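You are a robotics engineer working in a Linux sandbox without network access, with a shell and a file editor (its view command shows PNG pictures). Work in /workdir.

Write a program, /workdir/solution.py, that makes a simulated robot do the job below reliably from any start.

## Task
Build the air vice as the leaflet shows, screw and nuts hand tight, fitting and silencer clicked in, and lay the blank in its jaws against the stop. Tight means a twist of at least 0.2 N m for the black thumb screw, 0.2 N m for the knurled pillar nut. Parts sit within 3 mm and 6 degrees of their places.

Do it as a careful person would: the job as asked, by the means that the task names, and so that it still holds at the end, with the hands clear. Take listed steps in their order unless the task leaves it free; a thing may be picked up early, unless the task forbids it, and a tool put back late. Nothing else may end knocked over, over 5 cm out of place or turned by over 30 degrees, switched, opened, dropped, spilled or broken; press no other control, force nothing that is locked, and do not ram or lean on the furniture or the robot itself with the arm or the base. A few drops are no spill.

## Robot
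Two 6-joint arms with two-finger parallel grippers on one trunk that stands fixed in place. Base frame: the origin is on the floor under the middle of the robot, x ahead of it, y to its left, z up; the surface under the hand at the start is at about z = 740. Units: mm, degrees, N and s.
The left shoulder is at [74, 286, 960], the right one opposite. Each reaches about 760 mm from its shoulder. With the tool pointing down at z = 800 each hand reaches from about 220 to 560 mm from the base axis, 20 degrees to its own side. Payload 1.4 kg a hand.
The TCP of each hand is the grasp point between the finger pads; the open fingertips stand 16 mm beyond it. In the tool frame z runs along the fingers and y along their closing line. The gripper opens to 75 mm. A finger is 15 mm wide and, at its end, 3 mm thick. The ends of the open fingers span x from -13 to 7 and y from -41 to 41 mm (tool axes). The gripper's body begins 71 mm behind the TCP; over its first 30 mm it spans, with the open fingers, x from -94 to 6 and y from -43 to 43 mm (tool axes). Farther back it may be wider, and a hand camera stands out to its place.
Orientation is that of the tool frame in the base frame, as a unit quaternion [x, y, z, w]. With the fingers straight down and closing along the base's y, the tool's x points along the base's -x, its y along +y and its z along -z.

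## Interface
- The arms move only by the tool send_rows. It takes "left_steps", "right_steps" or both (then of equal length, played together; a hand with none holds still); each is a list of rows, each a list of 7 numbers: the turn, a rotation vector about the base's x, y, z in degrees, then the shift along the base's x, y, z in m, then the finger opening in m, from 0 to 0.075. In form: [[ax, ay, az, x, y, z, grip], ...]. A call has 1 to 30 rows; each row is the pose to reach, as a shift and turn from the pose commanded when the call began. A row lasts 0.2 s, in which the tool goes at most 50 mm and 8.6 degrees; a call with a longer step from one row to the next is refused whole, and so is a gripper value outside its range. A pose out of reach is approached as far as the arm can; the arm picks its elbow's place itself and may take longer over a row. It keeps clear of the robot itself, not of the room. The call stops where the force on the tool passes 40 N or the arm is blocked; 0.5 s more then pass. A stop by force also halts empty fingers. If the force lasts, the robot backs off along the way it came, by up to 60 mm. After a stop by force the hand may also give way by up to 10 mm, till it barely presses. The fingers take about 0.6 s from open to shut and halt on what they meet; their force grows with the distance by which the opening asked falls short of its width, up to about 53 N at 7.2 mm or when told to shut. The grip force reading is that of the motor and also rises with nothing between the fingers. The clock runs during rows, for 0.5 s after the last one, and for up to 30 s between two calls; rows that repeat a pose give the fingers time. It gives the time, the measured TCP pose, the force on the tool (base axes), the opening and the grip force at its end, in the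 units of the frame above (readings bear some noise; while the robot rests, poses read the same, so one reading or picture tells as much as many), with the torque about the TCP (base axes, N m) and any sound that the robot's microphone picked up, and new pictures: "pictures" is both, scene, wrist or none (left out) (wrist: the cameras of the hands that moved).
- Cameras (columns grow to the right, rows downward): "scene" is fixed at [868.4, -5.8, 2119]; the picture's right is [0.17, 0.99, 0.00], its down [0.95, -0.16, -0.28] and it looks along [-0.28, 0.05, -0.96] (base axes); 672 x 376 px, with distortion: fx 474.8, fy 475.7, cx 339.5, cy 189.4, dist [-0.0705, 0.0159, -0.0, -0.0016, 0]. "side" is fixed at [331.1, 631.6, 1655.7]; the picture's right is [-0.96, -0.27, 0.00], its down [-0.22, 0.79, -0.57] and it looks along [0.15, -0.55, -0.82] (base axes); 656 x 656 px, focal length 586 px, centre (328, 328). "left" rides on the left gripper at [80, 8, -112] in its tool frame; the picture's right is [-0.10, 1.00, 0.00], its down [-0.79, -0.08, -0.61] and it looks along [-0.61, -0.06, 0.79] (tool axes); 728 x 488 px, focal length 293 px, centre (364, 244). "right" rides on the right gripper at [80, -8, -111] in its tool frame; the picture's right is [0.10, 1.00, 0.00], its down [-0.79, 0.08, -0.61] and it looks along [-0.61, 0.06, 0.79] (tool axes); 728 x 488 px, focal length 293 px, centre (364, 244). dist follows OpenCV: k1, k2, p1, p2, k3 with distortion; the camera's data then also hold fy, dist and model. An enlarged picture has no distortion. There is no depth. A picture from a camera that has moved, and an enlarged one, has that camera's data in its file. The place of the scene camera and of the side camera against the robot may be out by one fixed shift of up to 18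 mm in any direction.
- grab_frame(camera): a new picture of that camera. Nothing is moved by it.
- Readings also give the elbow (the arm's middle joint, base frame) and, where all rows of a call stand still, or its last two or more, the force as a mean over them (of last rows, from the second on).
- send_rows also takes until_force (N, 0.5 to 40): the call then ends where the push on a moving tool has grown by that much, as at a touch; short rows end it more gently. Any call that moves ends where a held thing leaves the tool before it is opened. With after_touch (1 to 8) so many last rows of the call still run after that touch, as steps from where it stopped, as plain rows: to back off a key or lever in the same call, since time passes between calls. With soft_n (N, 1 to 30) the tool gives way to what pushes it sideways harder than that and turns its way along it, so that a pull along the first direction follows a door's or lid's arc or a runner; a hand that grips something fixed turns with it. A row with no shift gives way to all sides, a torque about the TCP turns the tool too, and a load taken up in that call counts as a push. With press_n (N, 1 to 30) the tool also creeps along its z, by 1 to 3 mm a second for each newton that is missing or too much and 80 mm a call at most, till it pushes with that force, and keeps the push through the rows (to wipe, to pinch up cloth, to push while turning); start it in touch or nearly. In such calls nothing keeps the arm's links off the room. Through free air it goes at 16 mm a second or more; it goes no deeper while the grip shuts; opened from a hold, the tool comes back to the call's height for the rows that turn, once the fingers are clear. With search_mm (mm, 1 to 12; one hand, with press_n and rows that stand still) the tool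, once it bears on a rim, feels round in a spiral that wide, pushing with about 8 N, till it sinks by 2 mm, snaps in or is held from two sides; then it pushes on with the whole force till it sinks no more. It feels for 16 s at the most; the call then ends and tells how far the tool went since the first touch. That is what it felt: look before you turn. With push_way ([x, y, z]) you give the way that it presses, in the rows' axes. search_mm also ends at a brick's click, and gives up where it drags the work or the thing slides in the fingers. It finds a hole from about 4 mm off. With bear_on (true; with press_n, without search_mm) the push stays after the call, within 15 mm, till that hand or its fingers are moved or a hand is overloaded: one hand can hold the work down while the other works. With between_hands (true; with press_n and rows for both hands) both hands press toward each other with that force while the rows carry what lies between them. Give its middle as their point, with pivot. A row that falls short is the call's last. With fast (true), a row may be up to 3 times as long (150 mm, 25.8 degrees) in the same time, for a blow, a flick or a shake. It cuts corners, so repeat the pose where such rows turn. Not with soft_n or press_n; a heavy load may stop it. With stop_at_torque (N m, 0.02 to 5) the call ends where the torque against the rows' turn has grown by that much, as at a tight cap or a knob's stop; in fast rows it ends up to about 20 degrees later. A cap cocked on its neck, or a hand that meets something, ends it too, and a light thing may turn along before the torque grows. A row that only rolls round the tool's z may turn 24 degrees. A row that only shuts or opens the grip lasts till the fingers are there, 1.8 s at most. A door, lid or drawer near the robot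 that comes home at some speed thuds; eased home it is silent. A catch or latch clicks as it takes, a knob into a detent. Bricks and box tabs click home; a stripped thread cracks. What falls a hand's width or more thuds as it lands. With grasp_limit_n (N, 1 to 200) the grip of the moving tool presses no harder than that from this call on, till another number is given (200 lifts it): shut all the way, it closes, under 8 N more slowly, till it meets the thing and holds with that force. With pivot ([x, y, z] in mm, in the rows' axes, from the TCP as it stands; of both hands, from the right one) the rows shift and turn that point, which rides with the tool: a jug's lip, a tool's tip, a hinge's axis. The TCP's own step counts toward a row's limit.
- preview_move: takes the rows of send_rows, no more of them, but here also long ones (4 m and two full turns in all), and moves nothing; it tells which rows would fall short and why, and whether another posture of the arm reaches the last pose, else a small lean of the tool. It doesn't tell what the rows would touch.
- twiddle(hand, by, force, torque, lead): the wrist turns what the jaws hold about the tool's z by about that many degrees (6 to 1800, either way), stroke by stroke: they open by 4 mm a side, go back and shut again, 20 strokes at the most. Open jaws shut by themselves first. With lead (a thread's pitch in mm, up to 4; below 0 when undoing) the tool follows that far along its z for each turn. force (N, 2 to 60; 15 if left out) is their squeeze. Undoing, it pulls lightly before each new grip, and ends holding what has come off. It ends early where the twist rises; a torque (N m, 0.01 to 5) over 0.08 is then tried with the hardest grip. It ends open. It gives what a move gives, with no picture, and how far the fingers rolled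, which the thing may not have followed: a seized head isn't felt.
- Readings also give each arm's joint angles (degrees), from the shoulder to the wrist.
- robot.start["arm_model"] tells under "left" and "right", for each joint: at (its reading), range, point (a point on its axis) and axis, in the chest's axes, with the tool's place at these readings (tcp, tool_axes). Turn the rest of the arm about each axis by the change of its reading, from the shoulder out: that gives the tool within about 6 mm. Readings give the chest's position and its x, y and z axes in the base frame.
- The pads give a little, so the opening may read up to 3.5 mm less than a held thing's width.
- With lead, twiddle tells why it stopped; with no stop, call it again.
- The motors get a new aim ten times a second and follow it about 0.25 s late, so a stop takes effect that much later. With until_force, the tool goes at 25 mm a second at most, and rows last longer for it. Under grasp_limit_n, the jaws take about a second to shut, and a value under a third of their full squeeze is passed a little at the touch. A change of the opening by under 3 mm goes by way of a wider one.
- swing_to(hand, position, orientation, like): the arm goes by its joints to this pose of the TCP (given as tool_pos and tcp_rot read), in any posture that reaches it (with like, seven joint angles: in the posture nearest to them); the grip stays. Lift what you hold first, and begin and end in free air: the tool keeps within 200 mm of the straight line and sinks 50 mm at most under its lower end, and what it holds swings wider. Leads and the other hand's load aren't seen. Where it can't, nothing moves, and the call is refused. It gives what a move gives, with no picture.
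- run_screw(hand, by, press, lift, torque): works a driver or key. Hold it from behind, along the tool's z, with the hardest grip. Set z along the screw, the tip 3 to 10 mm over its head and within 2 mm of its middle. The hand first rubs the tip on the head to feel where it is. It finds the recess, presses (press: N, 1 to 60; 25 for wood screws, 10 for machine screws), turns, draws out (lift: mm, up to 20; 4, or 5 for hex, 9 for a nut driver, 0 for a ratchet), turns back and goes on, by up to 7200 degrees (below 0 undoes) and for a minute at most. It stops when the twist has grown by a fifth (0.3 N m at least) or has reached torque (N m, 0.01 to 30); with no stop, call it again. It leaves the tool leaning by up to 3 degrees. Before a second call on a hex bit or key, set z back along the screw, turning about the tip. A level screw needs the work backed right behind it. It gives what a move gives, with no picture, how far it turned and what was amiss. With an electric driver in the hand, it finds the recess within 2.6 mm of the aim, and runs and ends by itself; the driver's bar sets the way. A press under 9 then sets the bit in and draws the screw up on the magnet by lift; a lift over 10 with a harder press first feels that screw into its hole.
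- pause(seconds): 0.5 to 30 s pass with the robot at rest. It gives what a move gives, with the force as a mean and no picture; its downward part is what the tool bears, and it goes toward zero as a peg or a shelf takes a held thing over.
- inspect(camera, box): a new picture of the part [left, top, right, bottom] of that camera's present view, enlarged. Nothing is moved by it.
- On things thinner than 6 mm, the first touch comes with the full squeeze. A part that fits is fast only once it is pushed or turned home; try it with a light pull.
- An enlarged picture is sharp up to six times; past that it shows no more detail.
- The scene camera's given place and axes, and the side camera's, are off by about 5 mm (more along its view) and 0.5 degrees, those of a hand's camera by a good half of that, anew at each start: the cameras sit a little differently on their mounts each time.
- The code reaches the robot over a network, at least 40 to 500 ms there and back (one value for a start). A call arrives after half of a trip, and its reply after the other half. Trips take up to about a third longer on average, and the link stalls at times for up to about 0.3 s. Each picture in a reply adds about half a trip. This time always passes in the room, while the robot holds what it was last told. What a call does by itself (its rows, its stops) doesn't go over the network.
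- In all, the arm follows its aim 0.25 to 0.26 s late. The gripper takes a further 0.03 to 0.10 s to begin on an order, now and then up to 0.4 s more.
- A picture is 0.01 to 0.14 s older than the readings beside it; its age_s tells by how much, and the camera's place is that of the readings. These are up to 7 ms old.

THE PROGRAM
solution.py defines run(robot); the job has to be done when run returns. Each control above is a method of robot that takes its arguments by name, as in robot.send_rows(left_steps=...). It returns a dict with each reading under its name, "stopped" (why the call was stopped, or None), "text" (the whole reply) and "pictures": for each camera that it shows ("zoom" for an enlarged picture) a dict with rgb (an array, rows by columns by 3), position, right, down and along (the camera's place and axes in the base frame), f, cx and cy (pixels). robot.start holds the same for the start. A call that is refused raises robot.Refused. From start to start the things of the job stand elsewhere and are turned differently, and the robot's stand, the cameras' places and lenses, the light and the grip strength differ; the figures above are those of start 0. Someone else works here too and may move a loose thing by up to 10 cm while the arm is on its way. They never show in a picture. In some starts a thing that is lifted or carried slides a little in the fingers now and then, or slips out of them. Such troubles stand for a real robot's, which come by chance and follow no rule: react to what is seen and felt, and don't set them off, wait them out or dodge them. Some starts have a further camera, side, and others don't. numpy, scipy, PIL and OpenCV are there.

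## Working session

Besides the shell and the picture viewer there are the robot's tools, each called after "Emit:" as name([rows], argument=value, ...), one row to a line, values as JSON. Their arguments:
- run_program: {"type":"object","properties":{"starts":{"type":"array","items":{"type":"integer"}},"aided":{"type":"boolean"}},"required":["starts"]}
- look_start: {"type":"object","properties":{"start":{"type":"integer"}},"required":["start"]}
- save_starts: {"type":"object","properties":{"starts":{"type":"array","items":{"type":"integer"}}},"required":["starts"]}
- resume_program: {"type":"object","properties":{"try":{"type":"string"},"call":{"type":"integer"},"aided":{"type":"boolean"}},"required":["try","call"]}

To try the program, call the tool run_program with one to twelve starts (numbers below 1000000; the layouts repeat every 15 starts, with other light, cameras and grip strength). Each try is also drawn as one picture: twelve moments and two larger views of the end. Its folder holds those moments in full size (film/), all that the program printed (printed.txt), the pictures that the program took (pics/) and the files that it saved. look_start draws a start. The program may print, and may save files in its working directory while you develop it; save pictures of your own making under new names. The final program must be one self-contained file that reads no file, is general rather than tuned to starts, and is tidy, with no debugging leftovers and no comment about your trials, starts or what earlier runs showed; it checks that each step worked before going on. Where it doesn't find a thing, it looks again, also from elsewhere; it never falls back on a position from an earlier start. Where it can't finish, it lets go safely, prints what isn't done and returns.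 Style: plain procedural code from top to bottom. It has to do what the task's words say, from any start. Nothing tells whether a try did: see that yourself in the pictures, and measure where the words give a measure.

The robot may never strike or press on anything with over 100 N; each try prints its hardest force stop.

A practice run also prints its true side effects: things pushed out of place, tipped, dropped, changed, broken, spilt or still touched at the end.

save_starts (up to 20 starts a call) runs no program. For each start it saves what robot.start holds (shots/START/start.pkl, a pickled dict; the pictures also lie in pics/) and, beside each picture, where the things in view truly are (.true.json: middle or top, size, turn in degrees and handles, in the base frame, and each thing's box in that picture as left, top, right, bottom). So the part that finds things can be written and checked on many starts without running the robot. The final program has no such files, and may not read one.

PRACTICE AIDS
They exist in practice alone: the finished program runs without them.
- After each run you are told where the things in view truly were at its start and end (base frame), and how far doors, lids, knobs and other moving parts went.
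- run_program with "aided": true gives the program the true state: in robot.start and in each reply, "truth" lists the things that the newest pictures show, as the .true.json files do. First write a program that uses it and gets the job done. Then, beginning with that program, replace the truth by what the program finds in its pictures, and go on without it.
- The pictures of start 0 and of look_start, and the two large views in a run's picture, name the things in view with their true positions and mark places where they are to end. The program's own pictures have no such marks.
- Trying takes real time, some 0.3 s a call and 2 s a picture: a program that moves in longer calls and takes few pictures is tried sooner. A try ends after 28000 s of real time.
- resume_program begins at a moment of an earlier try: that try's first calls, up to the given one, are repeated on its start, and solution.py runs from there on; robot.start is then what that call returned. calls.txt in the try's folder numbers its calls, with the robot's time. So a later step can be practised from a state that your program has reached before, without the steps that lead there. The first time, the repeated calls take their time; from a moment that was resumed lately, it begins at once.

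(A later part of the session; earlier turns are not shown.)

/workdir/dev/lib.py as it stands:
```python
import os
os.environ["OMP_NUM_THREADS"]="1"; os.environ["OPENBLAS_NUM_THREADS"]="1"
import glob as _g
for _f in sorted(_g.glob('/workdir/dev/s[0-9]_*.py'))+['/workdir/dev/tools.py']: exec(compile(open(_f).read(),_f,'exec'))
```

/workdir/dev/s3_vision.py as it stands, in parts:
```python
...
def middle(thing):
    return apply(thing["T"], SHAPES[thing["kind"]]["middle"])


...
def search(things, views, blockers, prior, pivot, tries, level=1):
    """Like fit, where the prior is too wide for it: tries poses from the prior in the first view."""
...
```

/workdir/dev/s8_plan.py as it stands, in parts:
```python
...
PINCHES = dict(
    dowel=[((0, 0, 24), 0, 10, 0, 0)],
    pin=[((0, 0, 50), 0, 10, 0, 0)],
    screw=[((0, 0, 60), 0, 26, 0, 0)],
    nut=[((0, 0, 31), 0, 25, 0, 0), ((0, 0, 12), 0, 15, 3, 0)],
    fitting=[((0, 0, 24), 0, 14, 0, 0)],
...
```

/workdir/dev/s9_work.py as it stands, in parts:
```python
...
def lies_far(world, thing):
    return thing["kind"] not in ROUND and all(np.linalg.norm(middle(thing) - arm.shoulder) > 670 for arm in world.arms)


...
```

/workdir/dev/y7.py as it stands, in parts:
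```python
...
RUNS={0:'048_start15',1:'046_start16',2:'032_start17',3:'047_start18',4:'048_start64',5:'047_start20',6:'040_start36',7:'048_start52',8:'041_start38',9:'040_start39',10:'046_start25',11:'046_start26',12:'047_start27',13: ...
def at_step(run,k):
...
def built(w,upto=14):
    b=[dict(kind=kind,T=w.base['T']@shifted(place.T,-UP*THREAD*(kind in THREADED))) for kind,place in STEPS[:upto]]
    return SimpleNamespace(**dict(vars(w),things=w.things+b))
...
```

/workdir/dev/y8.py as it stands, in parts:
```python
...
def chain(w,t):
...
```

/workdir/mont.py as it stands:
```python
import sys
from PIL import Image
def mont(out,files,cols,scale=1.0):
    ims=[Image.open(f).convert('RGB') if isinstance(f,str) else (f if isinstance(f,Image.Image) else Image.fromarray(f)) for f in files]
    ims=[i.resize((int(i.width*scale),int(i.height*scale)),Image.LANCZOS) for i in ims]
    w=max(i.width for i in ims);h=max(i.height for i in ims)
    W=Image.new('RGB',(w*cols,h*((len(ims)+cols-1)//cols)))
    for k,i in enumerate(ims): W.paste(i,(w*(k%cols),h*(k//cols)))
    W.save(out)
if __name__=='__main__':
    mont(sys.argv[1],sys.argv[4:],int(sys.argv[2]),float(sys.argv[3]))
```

View /workdir/v/m.png

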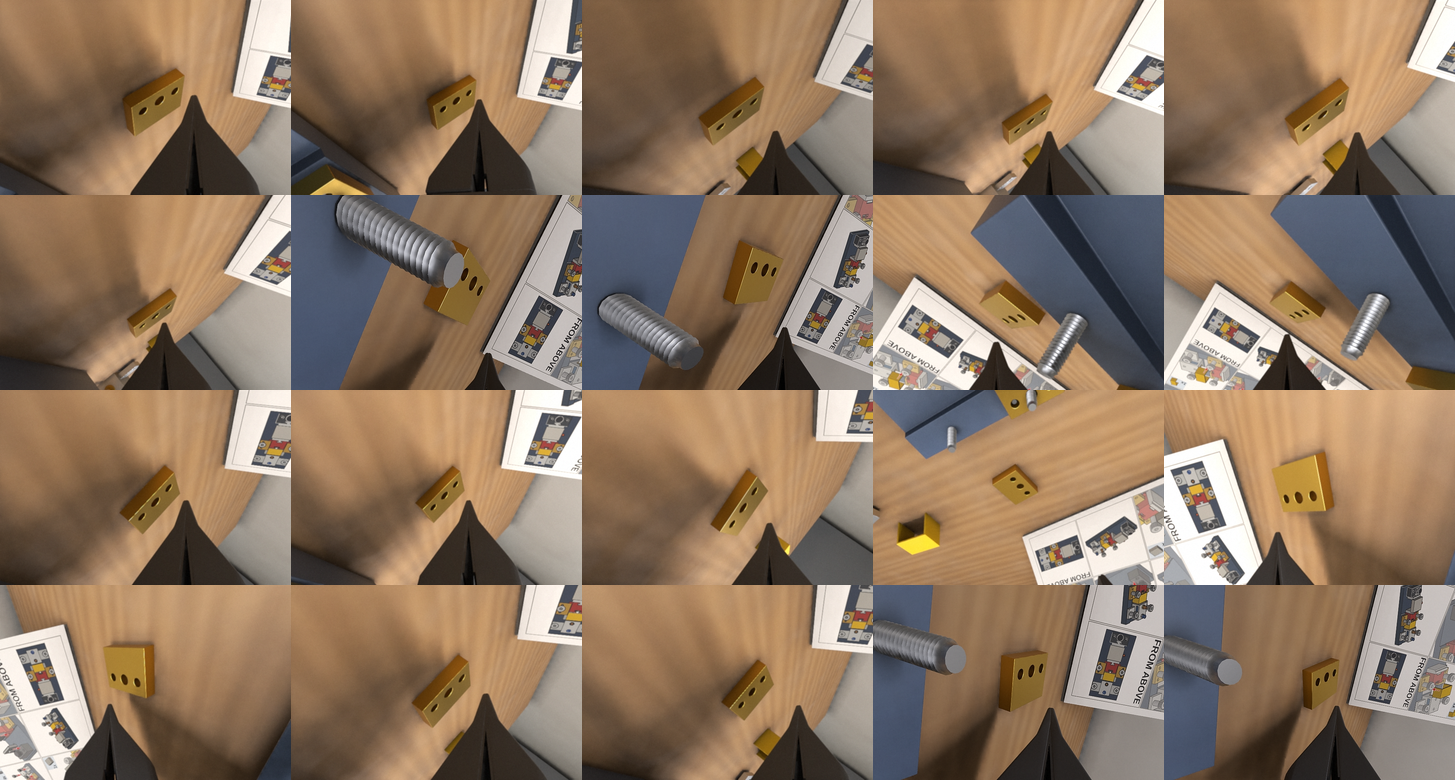

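```bash
cd /workdir/dev; cat y7.py; echo ------; cat y8.py; echo -----; grep -n "plan keeper\|nudge\|closely keeper\|TROUBLE\|DONE" ../runs/050_start42/log.txt | cut -c1-170 | head -60
```

```text
exec(open('z1.py').read().split("if __name")[0])
import lib
lib.trace=lambda *a: None
RUNS={0:'048_start15',1:'046_start16',2:'032_start17',3:'047_start18',4:'048_start64',5:'047_start20',6:'040_start36',7:'048_start52',8:'041_start38',9:'040_start39',10:'046_start25',11:'046_start26',12:'047_start27',13:'048_start28',14:'032_start29'}
def at_step(run,k):
    L=open(f'../runs/{run}/log.txt').read().split('\n')
    ns=[int(l[1:].split()[0]) for l in L if '] DONE' in l]
    first=[int(l[1:].split()[0]) for l in L if '] plan' in l][0]
    n=([first]+ns)[k]
    w=state(run,n); w.grasps={}
    for a in w.arms: a.local=np.eye(4); a.failures=[]
    if not of_kind(w.things,'beam'): w.things.append(dict(kind='beam',T=np.eye(4)))
    return w
def built(w,upto=14):
    b=[dict(kind=kind,T=w.base['T']@shifted(place.T,-UP*THREAD*(kind in THREADED))) for kind,place in STEPS[:upto]]
    return SimpleNamespace(**dict(vars(w),things=w.things+b))
def cost(w,t): return grasp_costs(w,clearance_maps(w,t),t['kind'],[t['T']],grasps(t['kind']),4.0).min()
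if __name__=='__main__':
  for k,run in RUNS.items():
    w=at_step(run,0); out=[]
    for t in loose_parts(w):
        d=min(np.linalg.norm(middle(t)-a.shoulder) for a in w.arms)
        if d>620:
            bare=SimpleNamespace(**dict(vars(w),things=[x for x in w.things if x is t or x['kind'] not in PINCHES]))
            up=[i for i,s in enumerate(STEPS) if s[0]==t['kind']][-1]
            out.append('%s%s d%.0f now %.1f bare %.1f built %.1f'%(t['kind'],middle(t)[:2].round().astype(int),d,cost(w,t),cost(bare,t),cost(built(bare,up),t)))
    print(k,'; '.join(out),flush=True)
------
exec(open('y7.py').read().split("if __name")[0].replace('''.split("''','''.split("if __name")[0])#''')) if False else None
src=open('y7.py').read(); exec(src[:src.rindex("if __name__")])
def chain(w,t):
    s=''
    for hop in range(6):
        t0=time.time()
        goal=stopovers(w,t,False)[0]
        p=plan(w,t,goal)
        s+=' P%.0f'%(p.cost if p.total<NEVER else 999)
        if p.total<NEVER and p.cost<6+hop: s+=p.arm.name[0]+'~'*p.rough; break
        c,arm,T,shift=best_nudge(w,t)
        if c>=NEVER: s+=' nonudge'; break
        n=np.linalg.norm(shift); m=min((12,25,45),key=lambda l:min(abs(n-l-g) for g in (9,15,22)))
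        s+=' N%s%.0f%s t%.0f J%.0f'%(arm.name[0],c-np.linalg.norm(middle(t)-arm.shoulder)/2,(unit(shift)*m)[:2].round().astype(int),180-lean(T),readings_for(arm,T)[0][2])
        t['T']=shifted(t['T'],unit(shift)*m)
    return s
if __name__=='__main__':
  k=int(sys.argv[1]); kind=sys.argv[2]
  for step in map(int,sys.argv[3:]):
    w=at_step(RUNS[k],step); t=max(of_kind(w.things,kind),key=lambda t:middle(t)[0])
    print(k,kind,step,chain(w,t),flush=True)
-----
42:[58 122s 136r] DONE dowel
62:[75 153s 160r] DONE dowel
94:[103 215s 212r] DONE fixed
197:[222 547s 492r] DONE screw
299:[313 710s 656r] TROUBLE the slider does not sit right
306:[331 725s 675r] DONE slider
307:[331 725s 678r] plan keeper left  pick 0.89 direct 2.70 2.70 via 1000.00 tilt 40.00 J3 136.57
309:[333 736s 686r] closely keeper 0.96 293 [ 0.92  4.41  1.37  0.71  0.9  -0.03]
326:[348 761s 710r] DONE keeper
327:[348 761s 720r] nudge keeper left 20.14 [ -7. -26.   0.] [ -7.  78.  55. -11.   9. -89.] 55.00 [ 8. 32. -1.]
329:[350 776s 727r] closely keeper 0.95 275 [-0.32  0.15 -3.3   0.23 -0.07 -0.03]
331:[352 782s 730r] nudged [-2.14 -7.89 -2.57] [-5.9  3.4  4. ]
332:[355 786s 732r] closely keeper 0.96 244 [ 1.05  4.16  1.13  0.17 -0.12 -0.08]
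333:[355 786s 741r] nudge keeper left 20.11 [ -7. -26.   0.] [ -7.  78.  55. -11.   9. -89.] 55.00 [ 8. 32. -1.]
335:[357 799s 748r] closely keeper 0.95 270 [ 0.59  2.26 -3.49  0.06  0.02  0.19]
337:[359 805s 751r] nudged [-2.43 -6.02 -2.67] [-8.3  4.6  4. ]
338:[362 808s 753r] closely keeper 0.94 241 [ 1.61  1.86  1.46  0.04 -0.15 -0.18]
339:[362 808s 762r] nudge keeper left 19.94 [ -7. -26.   0.] [ -7.  78.  55. -11.   9. -89.] 55.00 [ 8. 32. -1.]
341:[364 822s 768r] closely keeper 0.95 273 [ 0.22  2.21 -3.73 -0.07  0.13  0.15]
343:[366 828s 770r] nudged [-2.12 -6.67 -2.33] [-1.6  2.9  3. ]
344:[369 831s 772r] closely keeper 0.95 241 [ 0.97  2.62  1.59 -0.   -0.07 -0.09]
345:[369 831s 781r] nudge keeper left 19.93 [ -7. -26.   0.] [ -7.  78.  55. -11.   9. -89.] 55.00 [ 8. 32. -1.]
347:[371 844s 787r] closely keeper 0.95 270 [ 1.75  2.35 -2.72 -0.01 -0.12  0.14]
349:[373 851s 789r] nudged [-3.45 -7.33 -3.18] [-5.8  3.3  4.1]
350:[376 854s 792r] closely keeper 0.95 241 [ 0.62  2.42  0.5  -0.01  0.09 -0.24]
351:[376 854s 807r] nudge keeper left 19.93 [ -7. -26.   0.] [ -7.  78.  55. -11.   9. -89.] 55.00 [ 8. 32. -1.]
353:[378 868s 813r] closely keeper 0.95 270 [ 0.24  1.86 -3.47 -0.    0.11  0.12]
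355:[380 874s 816r] nudged [-1.23 -6.31 -2.39] [3.1 2.6 2.4]
356:[383 878s 818r] closely keeper 0.95 240 [ 0.5   2.61  1.15 -0.   -0.04 -0.16]
357:[383 878s 827r] nudge keeper left 19.92 [ -7. -26.   0.] [ -7.  78.  55. -11.   9. -89.] 55.00 [ 8. 32. -1.]
359:[385 891s 834r] closely keeper 0.95 270 [ 0.55  2.27 -3.42  0.03  0.03  0.25]
361:[387 898s 837r] nudged [-2.33 -6.21 -2.76] [0.  2.1 2.5]
362:[390 901s 839r] closely keeper 0.94 238 [ 1.48  2.3   1.35 -0.05 -0.16 -0.21]
363:[390 901s 848r] nudge keeper left 19.93 [ -7. -26.   0.] [ -7.  78.  55. -11.   9. -89.] 55.00 [ 8. 32. -1.]
365:[392 914s 855r] closely keeper 0.93 268 [ 0.86  2.02 -2.95  0.06  0.02  0.15]
367:[394 921s 858r] nudged [-2.82 -7.17 -2.99] [-4.5  3.9  3.7]
368:[397 924s 860r] closely keeper 0.95 242 [ 1.24  2.91  0.88  0.   -0.01 -0.16]
369:[397 924s 870r] nudge keeper left 18.74 [ -7. -26.   0.] [ -7.  78.  54. -11.   9. -89.] 55.00 [ 8. 32. -1.]
371:[399 938s 876r] closely keeper 0.95 271 [ 0.25  2.33 -3.13 -0.04  0.18  0.27]
373:[401 944s 878r] nudged [-3.25 -6.9  -2.69] [-8.4  4.   4.9]
374:[404 948s 880r] closely keeper 0.95 241 [ 1.95  2.81  0.93 -0.08 -0.14 -0.2 ]
375:[404 948s 891r] nudge keeper left 19.95 [ -7. -26.   0.] [ -7.  78.  55. -11.   9. -89.] 55.00 [ 8. 32. -1.]
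377:[406 963s 896r] closely keeper 0.95 270 [ 0.42  2.03 -3.51  0.11  0.11  0.19]
379:[408 969s 898r] nudged [-2.82 -7.63 -2.51] [4.6 1.8 1.1]
380:[411 972s 900r] closely keeper 0.95 241 [ 1.38  2.68  1.42 -0.04 -0.1  -0.27]
381:[411 972s 913r] nudge keeper left 19.86 [-26.   7.   0.] [-15.  86.  41. -14.  17.  63.] 65.00 [ 38. -10.   6.]
383:[414 994s 923r] closely keeper 0.93 240 [ 0.93 -0.85 -3.03 -0.29  0.2   0.43]
385:[416 1000s 927r] nudged [-24.25   6.37  -0.32] [ 4.3 -1.8  1.3]
386:[419 1003s 929r] closely keeper 0.91 218 [-2.06  1.39  1.65 -0.11 -0.25  0.27]
387:[419 1003s 929r] TROUBLE the keeper is out of reach
393:[437 1023s 955r] nudge keeper left 7.08 [-33.   8.   0.] [-15.  79.  46.  -3.  -9. -72.] 55.00 [32. -8.  5.]
395:[439 1039s 961r] closely keeper 0.94 227 [ 2.63  0.33 -3.11  0.36 -0.06  0.21]
397:[441 1045s 965r] nudged [-31.47   9.2   -1.44] [-0.4 -0.5  2.2]
398:[444 1048s 969r] closely keeper 0.81 101 [-10.15   2.17   1.62  -0.06   0.14  -0.94]
399:[444 1048s 974r] plan keeper left  pick 6.70 direct 2000.00 1.32 via 5.73 tilt 39.85 J3 37.77
401:[446 1059s 979r] closely keeper 0.91 231 [ 1.92 -0.33 -3.67  0.02  0.11 -0.37]
406:[450 1067s 985r] TROUBLE stopped in row 1 (left hand): the held thing left the tool; the commanded pose is now the measured one
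409:[463 1073s 1004r] plan keeper left rough pick 8.79 direct 2000.00 1.32 via 5.73 tilt 39.97 J3 46.77
410:[463 1073s 1014r] nudge keeper left 7.66 [-26.   7.   0.] [-15.  75.  50.   1.  -8. -73.] 50.00 [ 38. -11.   1.]
412:[466 1103s 1024r] closely keeper 0.94 190 [ 0.29  1.06 -2.89  0.61 -0.2   0.24]
```

```bash
cd /workdir/dev; cat > y9.py <<'E'
src=open('y8.py').read(); exec(src[:src.rindex("if __name__")])
import copy
for k in map(int,sys.argv[1:]):
    w0=at_step(RUNS[k],0)
    for i,t in enumerate(w0.things):
        if t['kind'] in PINCHES and lies_far(w0,t):
            for upto in (0,6 if t['kind']=='keeper' else 7):
                w=copy.deepcopy(w0); t=w.things[i]
                if upto:
                    w.things=[x for x in w.things if x is t or x['kind'] not in ('dowel','fixed','screw','slider','keeper')]
                    w=built(w,upto)
                    if t['kind']=='keeper': w.things=w.things[:-1]
                d=min(np.linalg.norm(middle(t)-a.shoulder) for a in w.arms)
                print(k,t['kind'],middle(t)[:2].round().astype(int),'d%.0f'%d,upto,chain(w,t),flush=True)
E
(OMP_NUM_THREADS=1 timeout 570 python3 y9.py 12 0 3 4 1 2 7 > a.txt 2>&1 & OMP_NUM_THREADS=1 timeout 570 python3 y9.py 5 6 8 9 10 11 13 14 > b.txt 2>&1; wait); cat a.txt b.txt
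```

```text
12 guard [ 761 -139] d747 0  P999 Nr19[ -3 -45] t60 J43 P10 Nr13[ -3 -45] t50 J49 P6r~
12 guard [ 761 -139] d747 7  P999 Nr19[ -3 -45] t60 J43 P10 Nr13[ -3 -45] t50 J49 P6r~
12 keeper [753 109] d751 0  P999 Nl8[-44  11] t50 J24 P10 Nl8[-12   3] t50 J50 P9 Nl8[ 6 24] t45 J59 P4l
12 keeper [753 109] d751 6  P999 Nl18[-12   3] t55 J32 P999 Nl1[-44  11] t50 J32 P9 Nl11[ 3 12] t45 J56 P6l
0 blank [737 -76] d743 0  P999 Nr11[-12 -43] t60 J45 P999 Nr6[ -7 -24] t60 J60 P15 Nr-1[-24   7] t60 J58 P7r~
0 blank [737 -76] d743 7  P999 Nr11[-12 -43] t60 J45 P999 Nr6[ -7 -24] t60 J60 P15 Nr-1[-24   7] t60 J58 P7r~
0 keeper [720  87] d726 0  P999 Nl13[-24   6] t65 J42 P999 Nl-8[-44  11] t50 J40 P4l
0 keeper [720  87] d726 6  P999 Nl13[-24   6] t65 J42 P999 Nl-3[-44  11] t45 J39 P8l~
3 keeper [736 538] d749 0  P999 Nl30[ 2 12] t60 J47 P999 nonudge
3 keeper [736 538] d749 6  P999 Nl30[ 2 12] t60 J47 P999 nonudge
3 soft [657 546] d676 0  P6 Nl-13[-32 -32] t55 J66 P0l
3 soft [657 546] d676 7  P6 Nl-13[-32 -32] t55 J66 P0l
4 guard [754  57] d763 0  P999 Nl18[-39 -23] t65 J38 P18 Nl4[-23  39] t60 J42 P8 Nl9[-6 10] t55 J56 P6l~
4 guard [754  57] d763 7  P999 Nl23[-39 -23] t60 J28 P999 Nl11[-23  39] t55 J42 P8 Nl14[-6 10] t50 J52 P8l~
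4 keeper [775 366] d750 0  P999 Nl0[-45   5] t65 J36 P8 Nl-12[-45   5] t60 J58 P4l~
4 keeper [775 366] d750 6  P999 Nl-7[-45   5] t65 J39 P3l~
4 keeper [716 260] d691 0  P6 Nl-16[-45   5] t50 J55 P1l
4 keeper [716 260] d691 6  P6 Nl-16[-45   5] t45 J50 P1l
1 cylinder [ 709 -202] d686 0  P999 Nr-8[-42 -17] t60 J41 P999 Nr-14[-42 -17] t55 J63 P999 Nr-1[-11  -5] t35 J44 P999 Nr3[  5 -11] t20 J73 P999 Nr0[-5 11] t35 J60 P999 Nr3[  5 -11] t20 J73
1 cylinder [ 709 -202] d686 7  P1r
5 keeper [666  41] d693 0  P7 Nl-14[-28  35] t50 J55 P2l
5 keeper [666  41] d693 6  P9 Nl-5[-28  35] t50 J54 P7l~
5 keeper [746 329] d720 0  P8 Nl-8[-33 -31] t60 J58 P4l~
5 keeper [746 329] d720 6  P8 Nl-8[-33 -31] t60 J58 P4l~
6 blank [ 770 -187] d749 0  P13 Nr-4[-44   7] t65 J44 P10 Nr-10[-44   7] t60 J58 P3r~
6 blank [ 770 -187] d749 7  P13 Nr-4[-44   7] t65 J44 P10 Nr-10[-44   7] t60 J58 P3r~
8 blank [ 754 -231] d729 0  P8 Nr6[-12  -1] t55 J35 P4r~
8 blank [ 754 -231] d729 7  P8 Nr6[-12  -1] t55 J35 P4r~
8 keeper [729 109] d729 0  P999 Nl-14[-44   9] t55 J50 P2l
8 keeper [729 109] d729 6  P999 Nl-9[-44   9] t55 J50 P5l~
9 keeper [689 418] d675 0  P2l
9 keeper [689 418] d675 6  P2l
10 keeper [713 294] d688 0  P5l~
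10 keeper [713 294] d688 6  P5l~
10 cylinder [ 718 -103] d715 0  P6 Nr4[ -1 -45] t55 J43 P2r~
10 cylinder [ 718 -103] d715 7  P8 Nr4[ -1 -45] t55 J43 P5r~
13 guard [750  35] d767 0  P999 Nl17[-31  32] t70 J35 P8 Nl-8[-31  32] t60 J48 P2l
13 guard [750  35] d767 7  P999 Nl17[-31  32] t70 J35 P10 Nl-8[-31  32] t60 J48 P2l
13 blank [ 750 -186] d731 0  P11 Nr-5[-38 -24] t65 J41 P3r
13 blank [ 750 -186] d731 7  P11 Nr-5[-38 -24] t65 J41 P3r
```

```bash
cd /workdir; ls runs/054_start60/pics | grep scene.png | sort -n | tr '\n' ' '; dev/P 054_start60 400 560
```

```text
000_scene.png 003_scene.png 004_scene.png 176_scene.png 440_scene.png 503_scene.png 862_scene.png 910_scene.png 964_scene.png 1018_scene.png 1080_scene.png 1135_scene.png 1200_scene.png 1258_scene.png 404 [ 596 -283  939] f602; 410 [ 472 -293  907] f762; 416 [ 581 -227  872] f388; 422 [ 446 -267  822] f500; 428 [ 721 -219  854] f396; 433 [ 655 -212  847] f355; 436 [538 -50 822] f501; 453 [ 504 -132  923] f760; 455 [ 508 -131  936] f762; 457 [ 435 -173  949] f762; 462 [468  18 903] f760; 468 [ 602 -184  818] f613; 474 [261 113 808] f760; 479 [ 442 -266  842] f364; 484 [536 -82 848] f547; 486 [536 -82 848] f293; 493 [539 -79 850] f472; 495 [539 -79 850] f293; 500 [486 168 868] f627; 516 [387   0 962] f760; 518 [469 118 947] f762; 523 [ 433 -110 1009] f760; 525 [ 314 -183  942] f684; 527 [421  11 963] f762; 529 [315 128 910] f762; 531 [ 430   -7 1007] f760; 534 [ 328 -102  940] f762; 536 [ 562 -282  859] f760; 538 [ 406 -413  890] f760; 543 [446  92 967] f720; 545 [368 230 902] f762; 547 [338 -48 885] f640; 552 [459 129 884] f762; 554 [459 129 884] f293; 
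```

```bash
cd /workdir; p=runs/054_start60/pics; python3 mont.py v/m.png 4 0.5 $(for n in 416 422 428 433 436 453 455 457 462 468 474 479 500 516 518 527; do echo $p/${n}_zoom.png; done)
```

```text
(no output)
```

View /workdir/v/m.png

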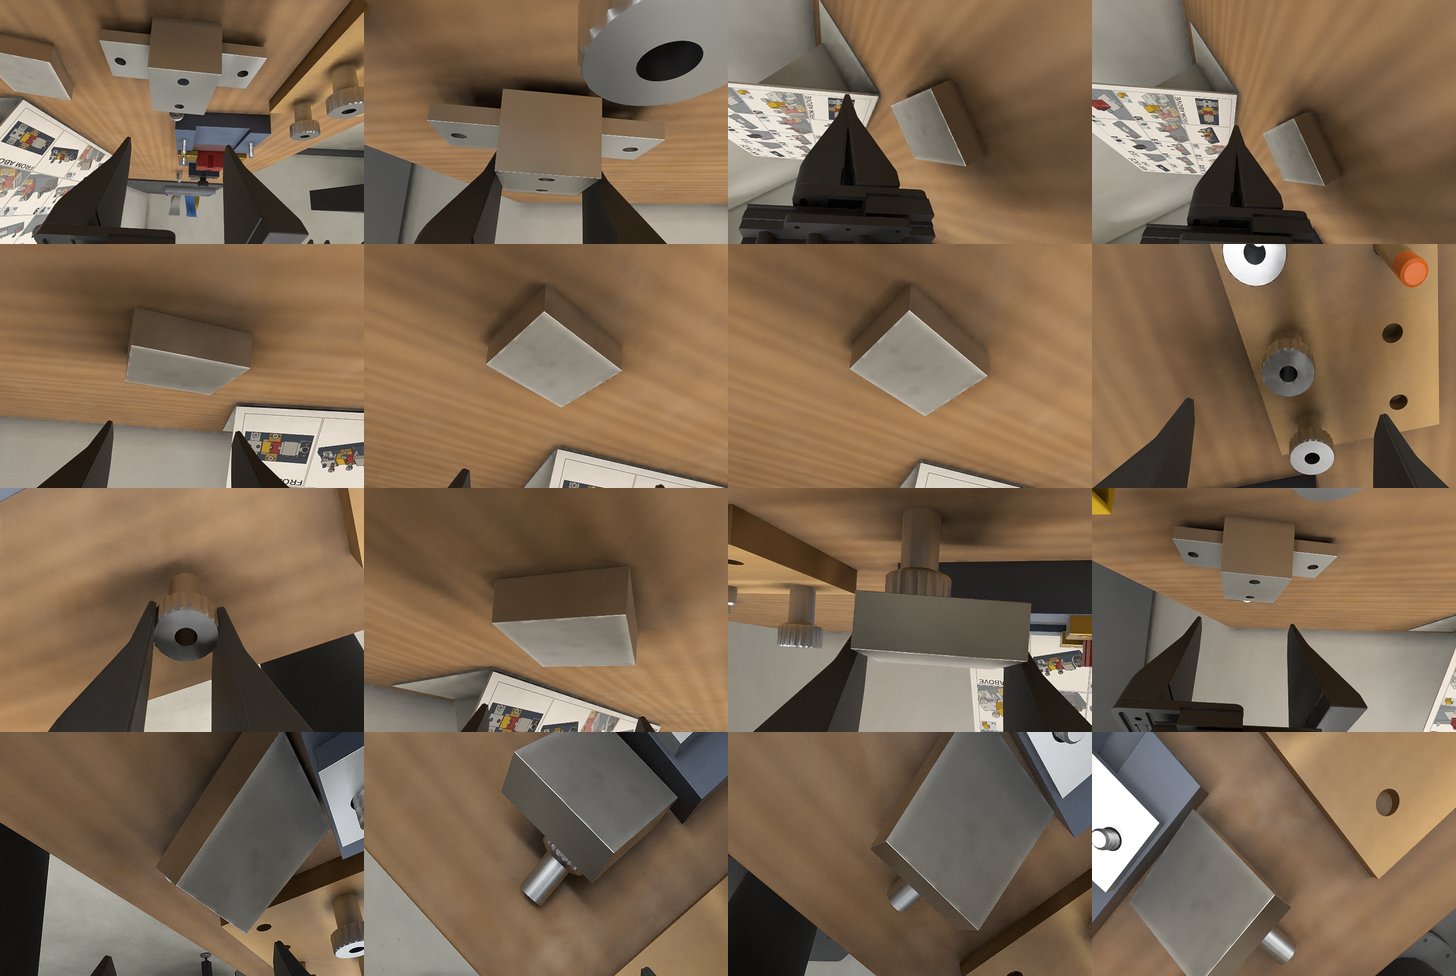

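```bash
cd /workdir/dev; cat > z4.py <<'E'
import glob,re,sys,numpy as np
num=lambda s:np.array([float(x) for x in re.findall(r'-?\d+\.?\d*(?:e-?\d+)?',s)])
for f in sorted(sum([glob.glob(f'../runs/{p}*/log.txt') for p in sys.argv[1:]],[])):
    L=open(f).read().split('\n'); prev=None
    for i,l in enumerate(L):
        m=re.search(r'\[(\d+) .*\] nudge (\w+) (\w+) (\S+) \[(.*?)\] \[(.*?)\] (\S+) \[(.*?)\]',l)
        if not m: continue
        sh=num(m[5]); q=num(m[6]); out=''; went=None
        for k in L[i+1:i+14]:
            if '] nudge ' in k or '] plan' in k: break
            if 'nudged' in k: went=num(k.split('nudged')[1])[:3]
            elif 'closely' in k and went is not None:
                c=num(k.split('[')[2]); out='moved %s turn %.0f'%((went*.7+c[:3])[:2].round().astype(int),c[5]); break
            elif 'TROUBLE' in k: out=k.split('TROUBLE')[1][:45]; break
        print(f.split('/')[2].replace('_start','_'),m[1],m[2][:4],m[3][0],'sh',sh[:2].astype(int),'tip',num(m[8]).astype(int),'J3 %d J6 %d t%s'%(q[2],q[5],m[7][:2]),'went',None if went is None else went.round().astype(int),out)
E
python3 z4.py 047 048 049 050 | tr -s ' ' | awk '!/050_42 3[5-9]/'
```

```text
047_18 226 keep l sh [ -8 -60] tip [ 4 33 5] J3 40 J6 83 t65 went [-10 -49 -1] moved [ -7 -44] turn 5
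047_18 233 keep l sh [-60 2] tip [39 -1 4] J3 31 J6 -89 t65 went [-59 0 2] moved [-55 -2] turn 0
047_20 186 keep l sh [-49 -46] tip [29 28 1] J3 58 J6 70 t60 went [-48 -38 -1] moved [-35 -33] turn 8
047_20 222 keep l sh [-38 47] tip [ 25 -30 1] J3 54 J6 81 t50 went [-37 41 1] moved [-34 40] turn -3
047_27 246 keep l sh [-33 9] tip [32 -8 3] J3 32 J6 -92 t55 went [-44 10 -31] moved [-21 4] turn -2
047_27 253 keep l sh [-52 15] tip [32 -9 4] J3 30 J6 -77 t50 went None stopped in row 14 (left hand): the force on 
047_27 272 keep l sh [-33 10] tip [ 32 -10 3] J3 41 J6 -92 t50 went [-29 9 1] moved [-30 8] turn 1
047_27 864 guar r sh [-60 4] tip [31 -2 17] J3 49 J6 96 t65 went [-59 3 0] moved [-59 5] turn -5
047_37 773 guar r sh [-29 -45] tip [14 21 17] J3 51 J6 89 t55 went [-29 -41 1] moved [-30 -41] turn 10
048_15 242 keep l sh [-39 9] tip [32 -8 6] J3 41 J6 68 t65 went [-35 10 0] moved [-31 10] turn 2
048_15 249 keep l sh [-53 11] tip [26 -6 4] J3 36 J6 -83 t45 went [-45 9 5] moved [-26 7] turn -0
048_15 257 keep l sh [-39 8] tip [32 -7 4] J3 47 J6 101 t45 went [-25 6 7] moved [-14 4] turn -1
048_15 818 blan r sh [-58 16] tip [ 42 -12 10] J3 49 J6 -81 t65 went [-56 13 -1] moved [-51 13] turn -2
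048_28 690 guar l sh [-43 -42] tip [23 22 15] J3 43 J6 70 t65 went [-41 -39 1] moved [-39 -36] turn 2
048_28 697 guar l sh [-46 -48] tip [27 28 15] J3 50 J6 72 t60 went [-46 -46 -4] moved [-40 -43] turn 4
048_28 792 blan r sh [-51 -31] tip [37 23 8] J3 47 J6 -94 t65 went [-50 -27 1] moved [-46 -25] turn 2
048_52 235 keep l sh [-15 22] tip [ 22 -32 2] J3 57 J6 63 t50 went [-10 17 2] moved [-10 10] turn -1
048_52 935 guar r sh [-30 -45] tip [14 21 17] J3 50 J6 89 t55 went [-29 -41 3] moved [-27 -39] turn 2
048_64 298 keep l sh [-60 7] tip [33 -4 4] J3 41 J6 100 t65 went [-59 5 0] moved [-59 5] turn -2
048_64 894 guar l sh [ 14 -23] tip [-21 35 14] J3 55 J6 -67 t55 went [ 15 -22 0] moved [ 11 -16] turn -0
048_64 901 guar l sh [ 11 -18] tip [-17 30 16] J3 46 J6 67 t65 went [ 12 -17 3] moved [ 8 -14] turn 0
048_64 908 guar l sh [ 11 -18] tip [-18 30 20] J3 45 J6 64 t70 went [ 12 -17 2] moved [ 6 -13] turn -0
048_64 915 guar l sh [ 11 -18] tip [-18 30 20] J3 48 J6 56 t70 went [ 11 -17 4] moved [ 6 -11] turn -1
048_64 939 guar l sh [ 10 -19] tip [-16 31 21] J3 48 J6 56 t70 went [ 10 -17 1] moved [ 14 -27] turn 6
048_64 966 guar l sh [ 10 -18] tip [-17 30 20] J3 44 J6 56 t70 went [ 2 -9 19] moved [ 4 -1] turn -0
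048_64 1061 guar l sh [ 9 -19] tip [-15 31 20] J3 43 J6 56 t70 went [ 11 -16 4] moved [ 5 -8] turn -0
049_21 293 blan r sh [-53 9] tip [37 -6 10] J3 47 J6 -82 t65 went [-49 8 4] moved [-22 2] turn 0
049_21 313 blan r sh [-53 9] tip [37 -6 9] J3 48 J6 -82 t65 went [-51 8 4] moved [-17 0] turn -2
049_21 334 blan r sh [-59 12] tip [42 -9 8] J3 48 J6 97 t60 went [-56 11 4] moved [-27 3] turn -1
049_21 355 blan r sh [-66 14] tip [ 49 -11 4] J3 48 J6 97 t60 went [-64 10 1] moved [-58 10] turn -2
049_23 214 keep l sh [-53 10] tip [32 -6 3] J3 50 J6 -103 t50 went [-50 12 1] moved [-48 12] turn 3
049_23 264 blan r sh [-60 -6] tip [47 5 10] J3 44 J6 -83 t65 went [-58 -7 1] moved [-51 1] turn -6
049_79 242 keep l sh [-47 5] tip [40 -4 0] J3 55 J6 -80 t50 went [-46 4 -2] moved [-38 4] turn -1
049_79 265 keep l sh [-60 7] tip [33 -4 4] J3 39 J6 100 t65 went [-59 5 0] moved [-57 5] turn -3
049_79 301 guar l sh [-27 47] tip [ 17 -30 18] J3 26 J6 -78 t65 went [-25 43 3] moved [-21 37] turn -2
049_79 308 guar l sh [-59 -32] tip [34 18 17] J3 46 J6 -93 t55 went [-52 -26 3] moved [-43 -25] turn 2
050_33 301 keep l sh [ -7 -60] tip [ 4 33 5] J3 39 J6 84 t65 went [-10 -49 -2] moved [ -6 -44] turn 6
050_33 308 keep l sh [-60 0] tip [39 0 4] J3 29 J6 -88 t65 went [-58 -1 1] moved [-56 -2] turn 0
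050_35 213 keep l sh [-49 -46] tip [29 27 1] J3 57 J6 71 t60 went [-49 -38 -2] moved [-37 -32] turn 6
050_35 249 keep l sh [-42 52] tip [ 29 -36 1] J3 49 J6 82 t50 went [-44 48 -3] moved [-38 45] turn -3
050_40 330 cyli r sh [-54 1] tip [63 -1 18] J3 41 J6 -67 t65 went [-50 -1 3] moved [-32 2] turn -1
050_42 348 keep l sh [ -7 -26] tip [ 8 32 -1] J3 55 J6 -89 t55 went [-2 -8 -3] moved [ 0 -1] turn -0
050_42 404 keep l sh [ -7 -26] tip [ 8 32 -1] J3 55 J6 -89 t55 went [-3 -8 -3] moved [-1 -3] turn -0
050_42 411 keep l sh [-26 7] tip [ 38 -10 6] J3 41 J6 63 t65 went [-24 6 0] moved [-19 6] turn 0
050_42 437 keep l sh [-33 8] tip [32 -8 5] J3 46 J6 -72 t55 went [-31 9 -1] moved [-32 9] turn -1
050_42 463 keep l sh [-26 7] tip [ 38 -11 1] J3 50 J6 -73 t50 went [-23 5 -1] moved [-35 16] turn 16
050_42 516 soft l sh [-58 -34] tip [ 28 16 -16] J3 57 J6 -67 t60 went [-51 -19 -1] moved [-17 -14] turn 41
050_42 548 guar r sh [-60 4] tip [31 -2 17] J3 48 J6 97 t65 went [-58 4 3] moved [-54 2] turn 1
```

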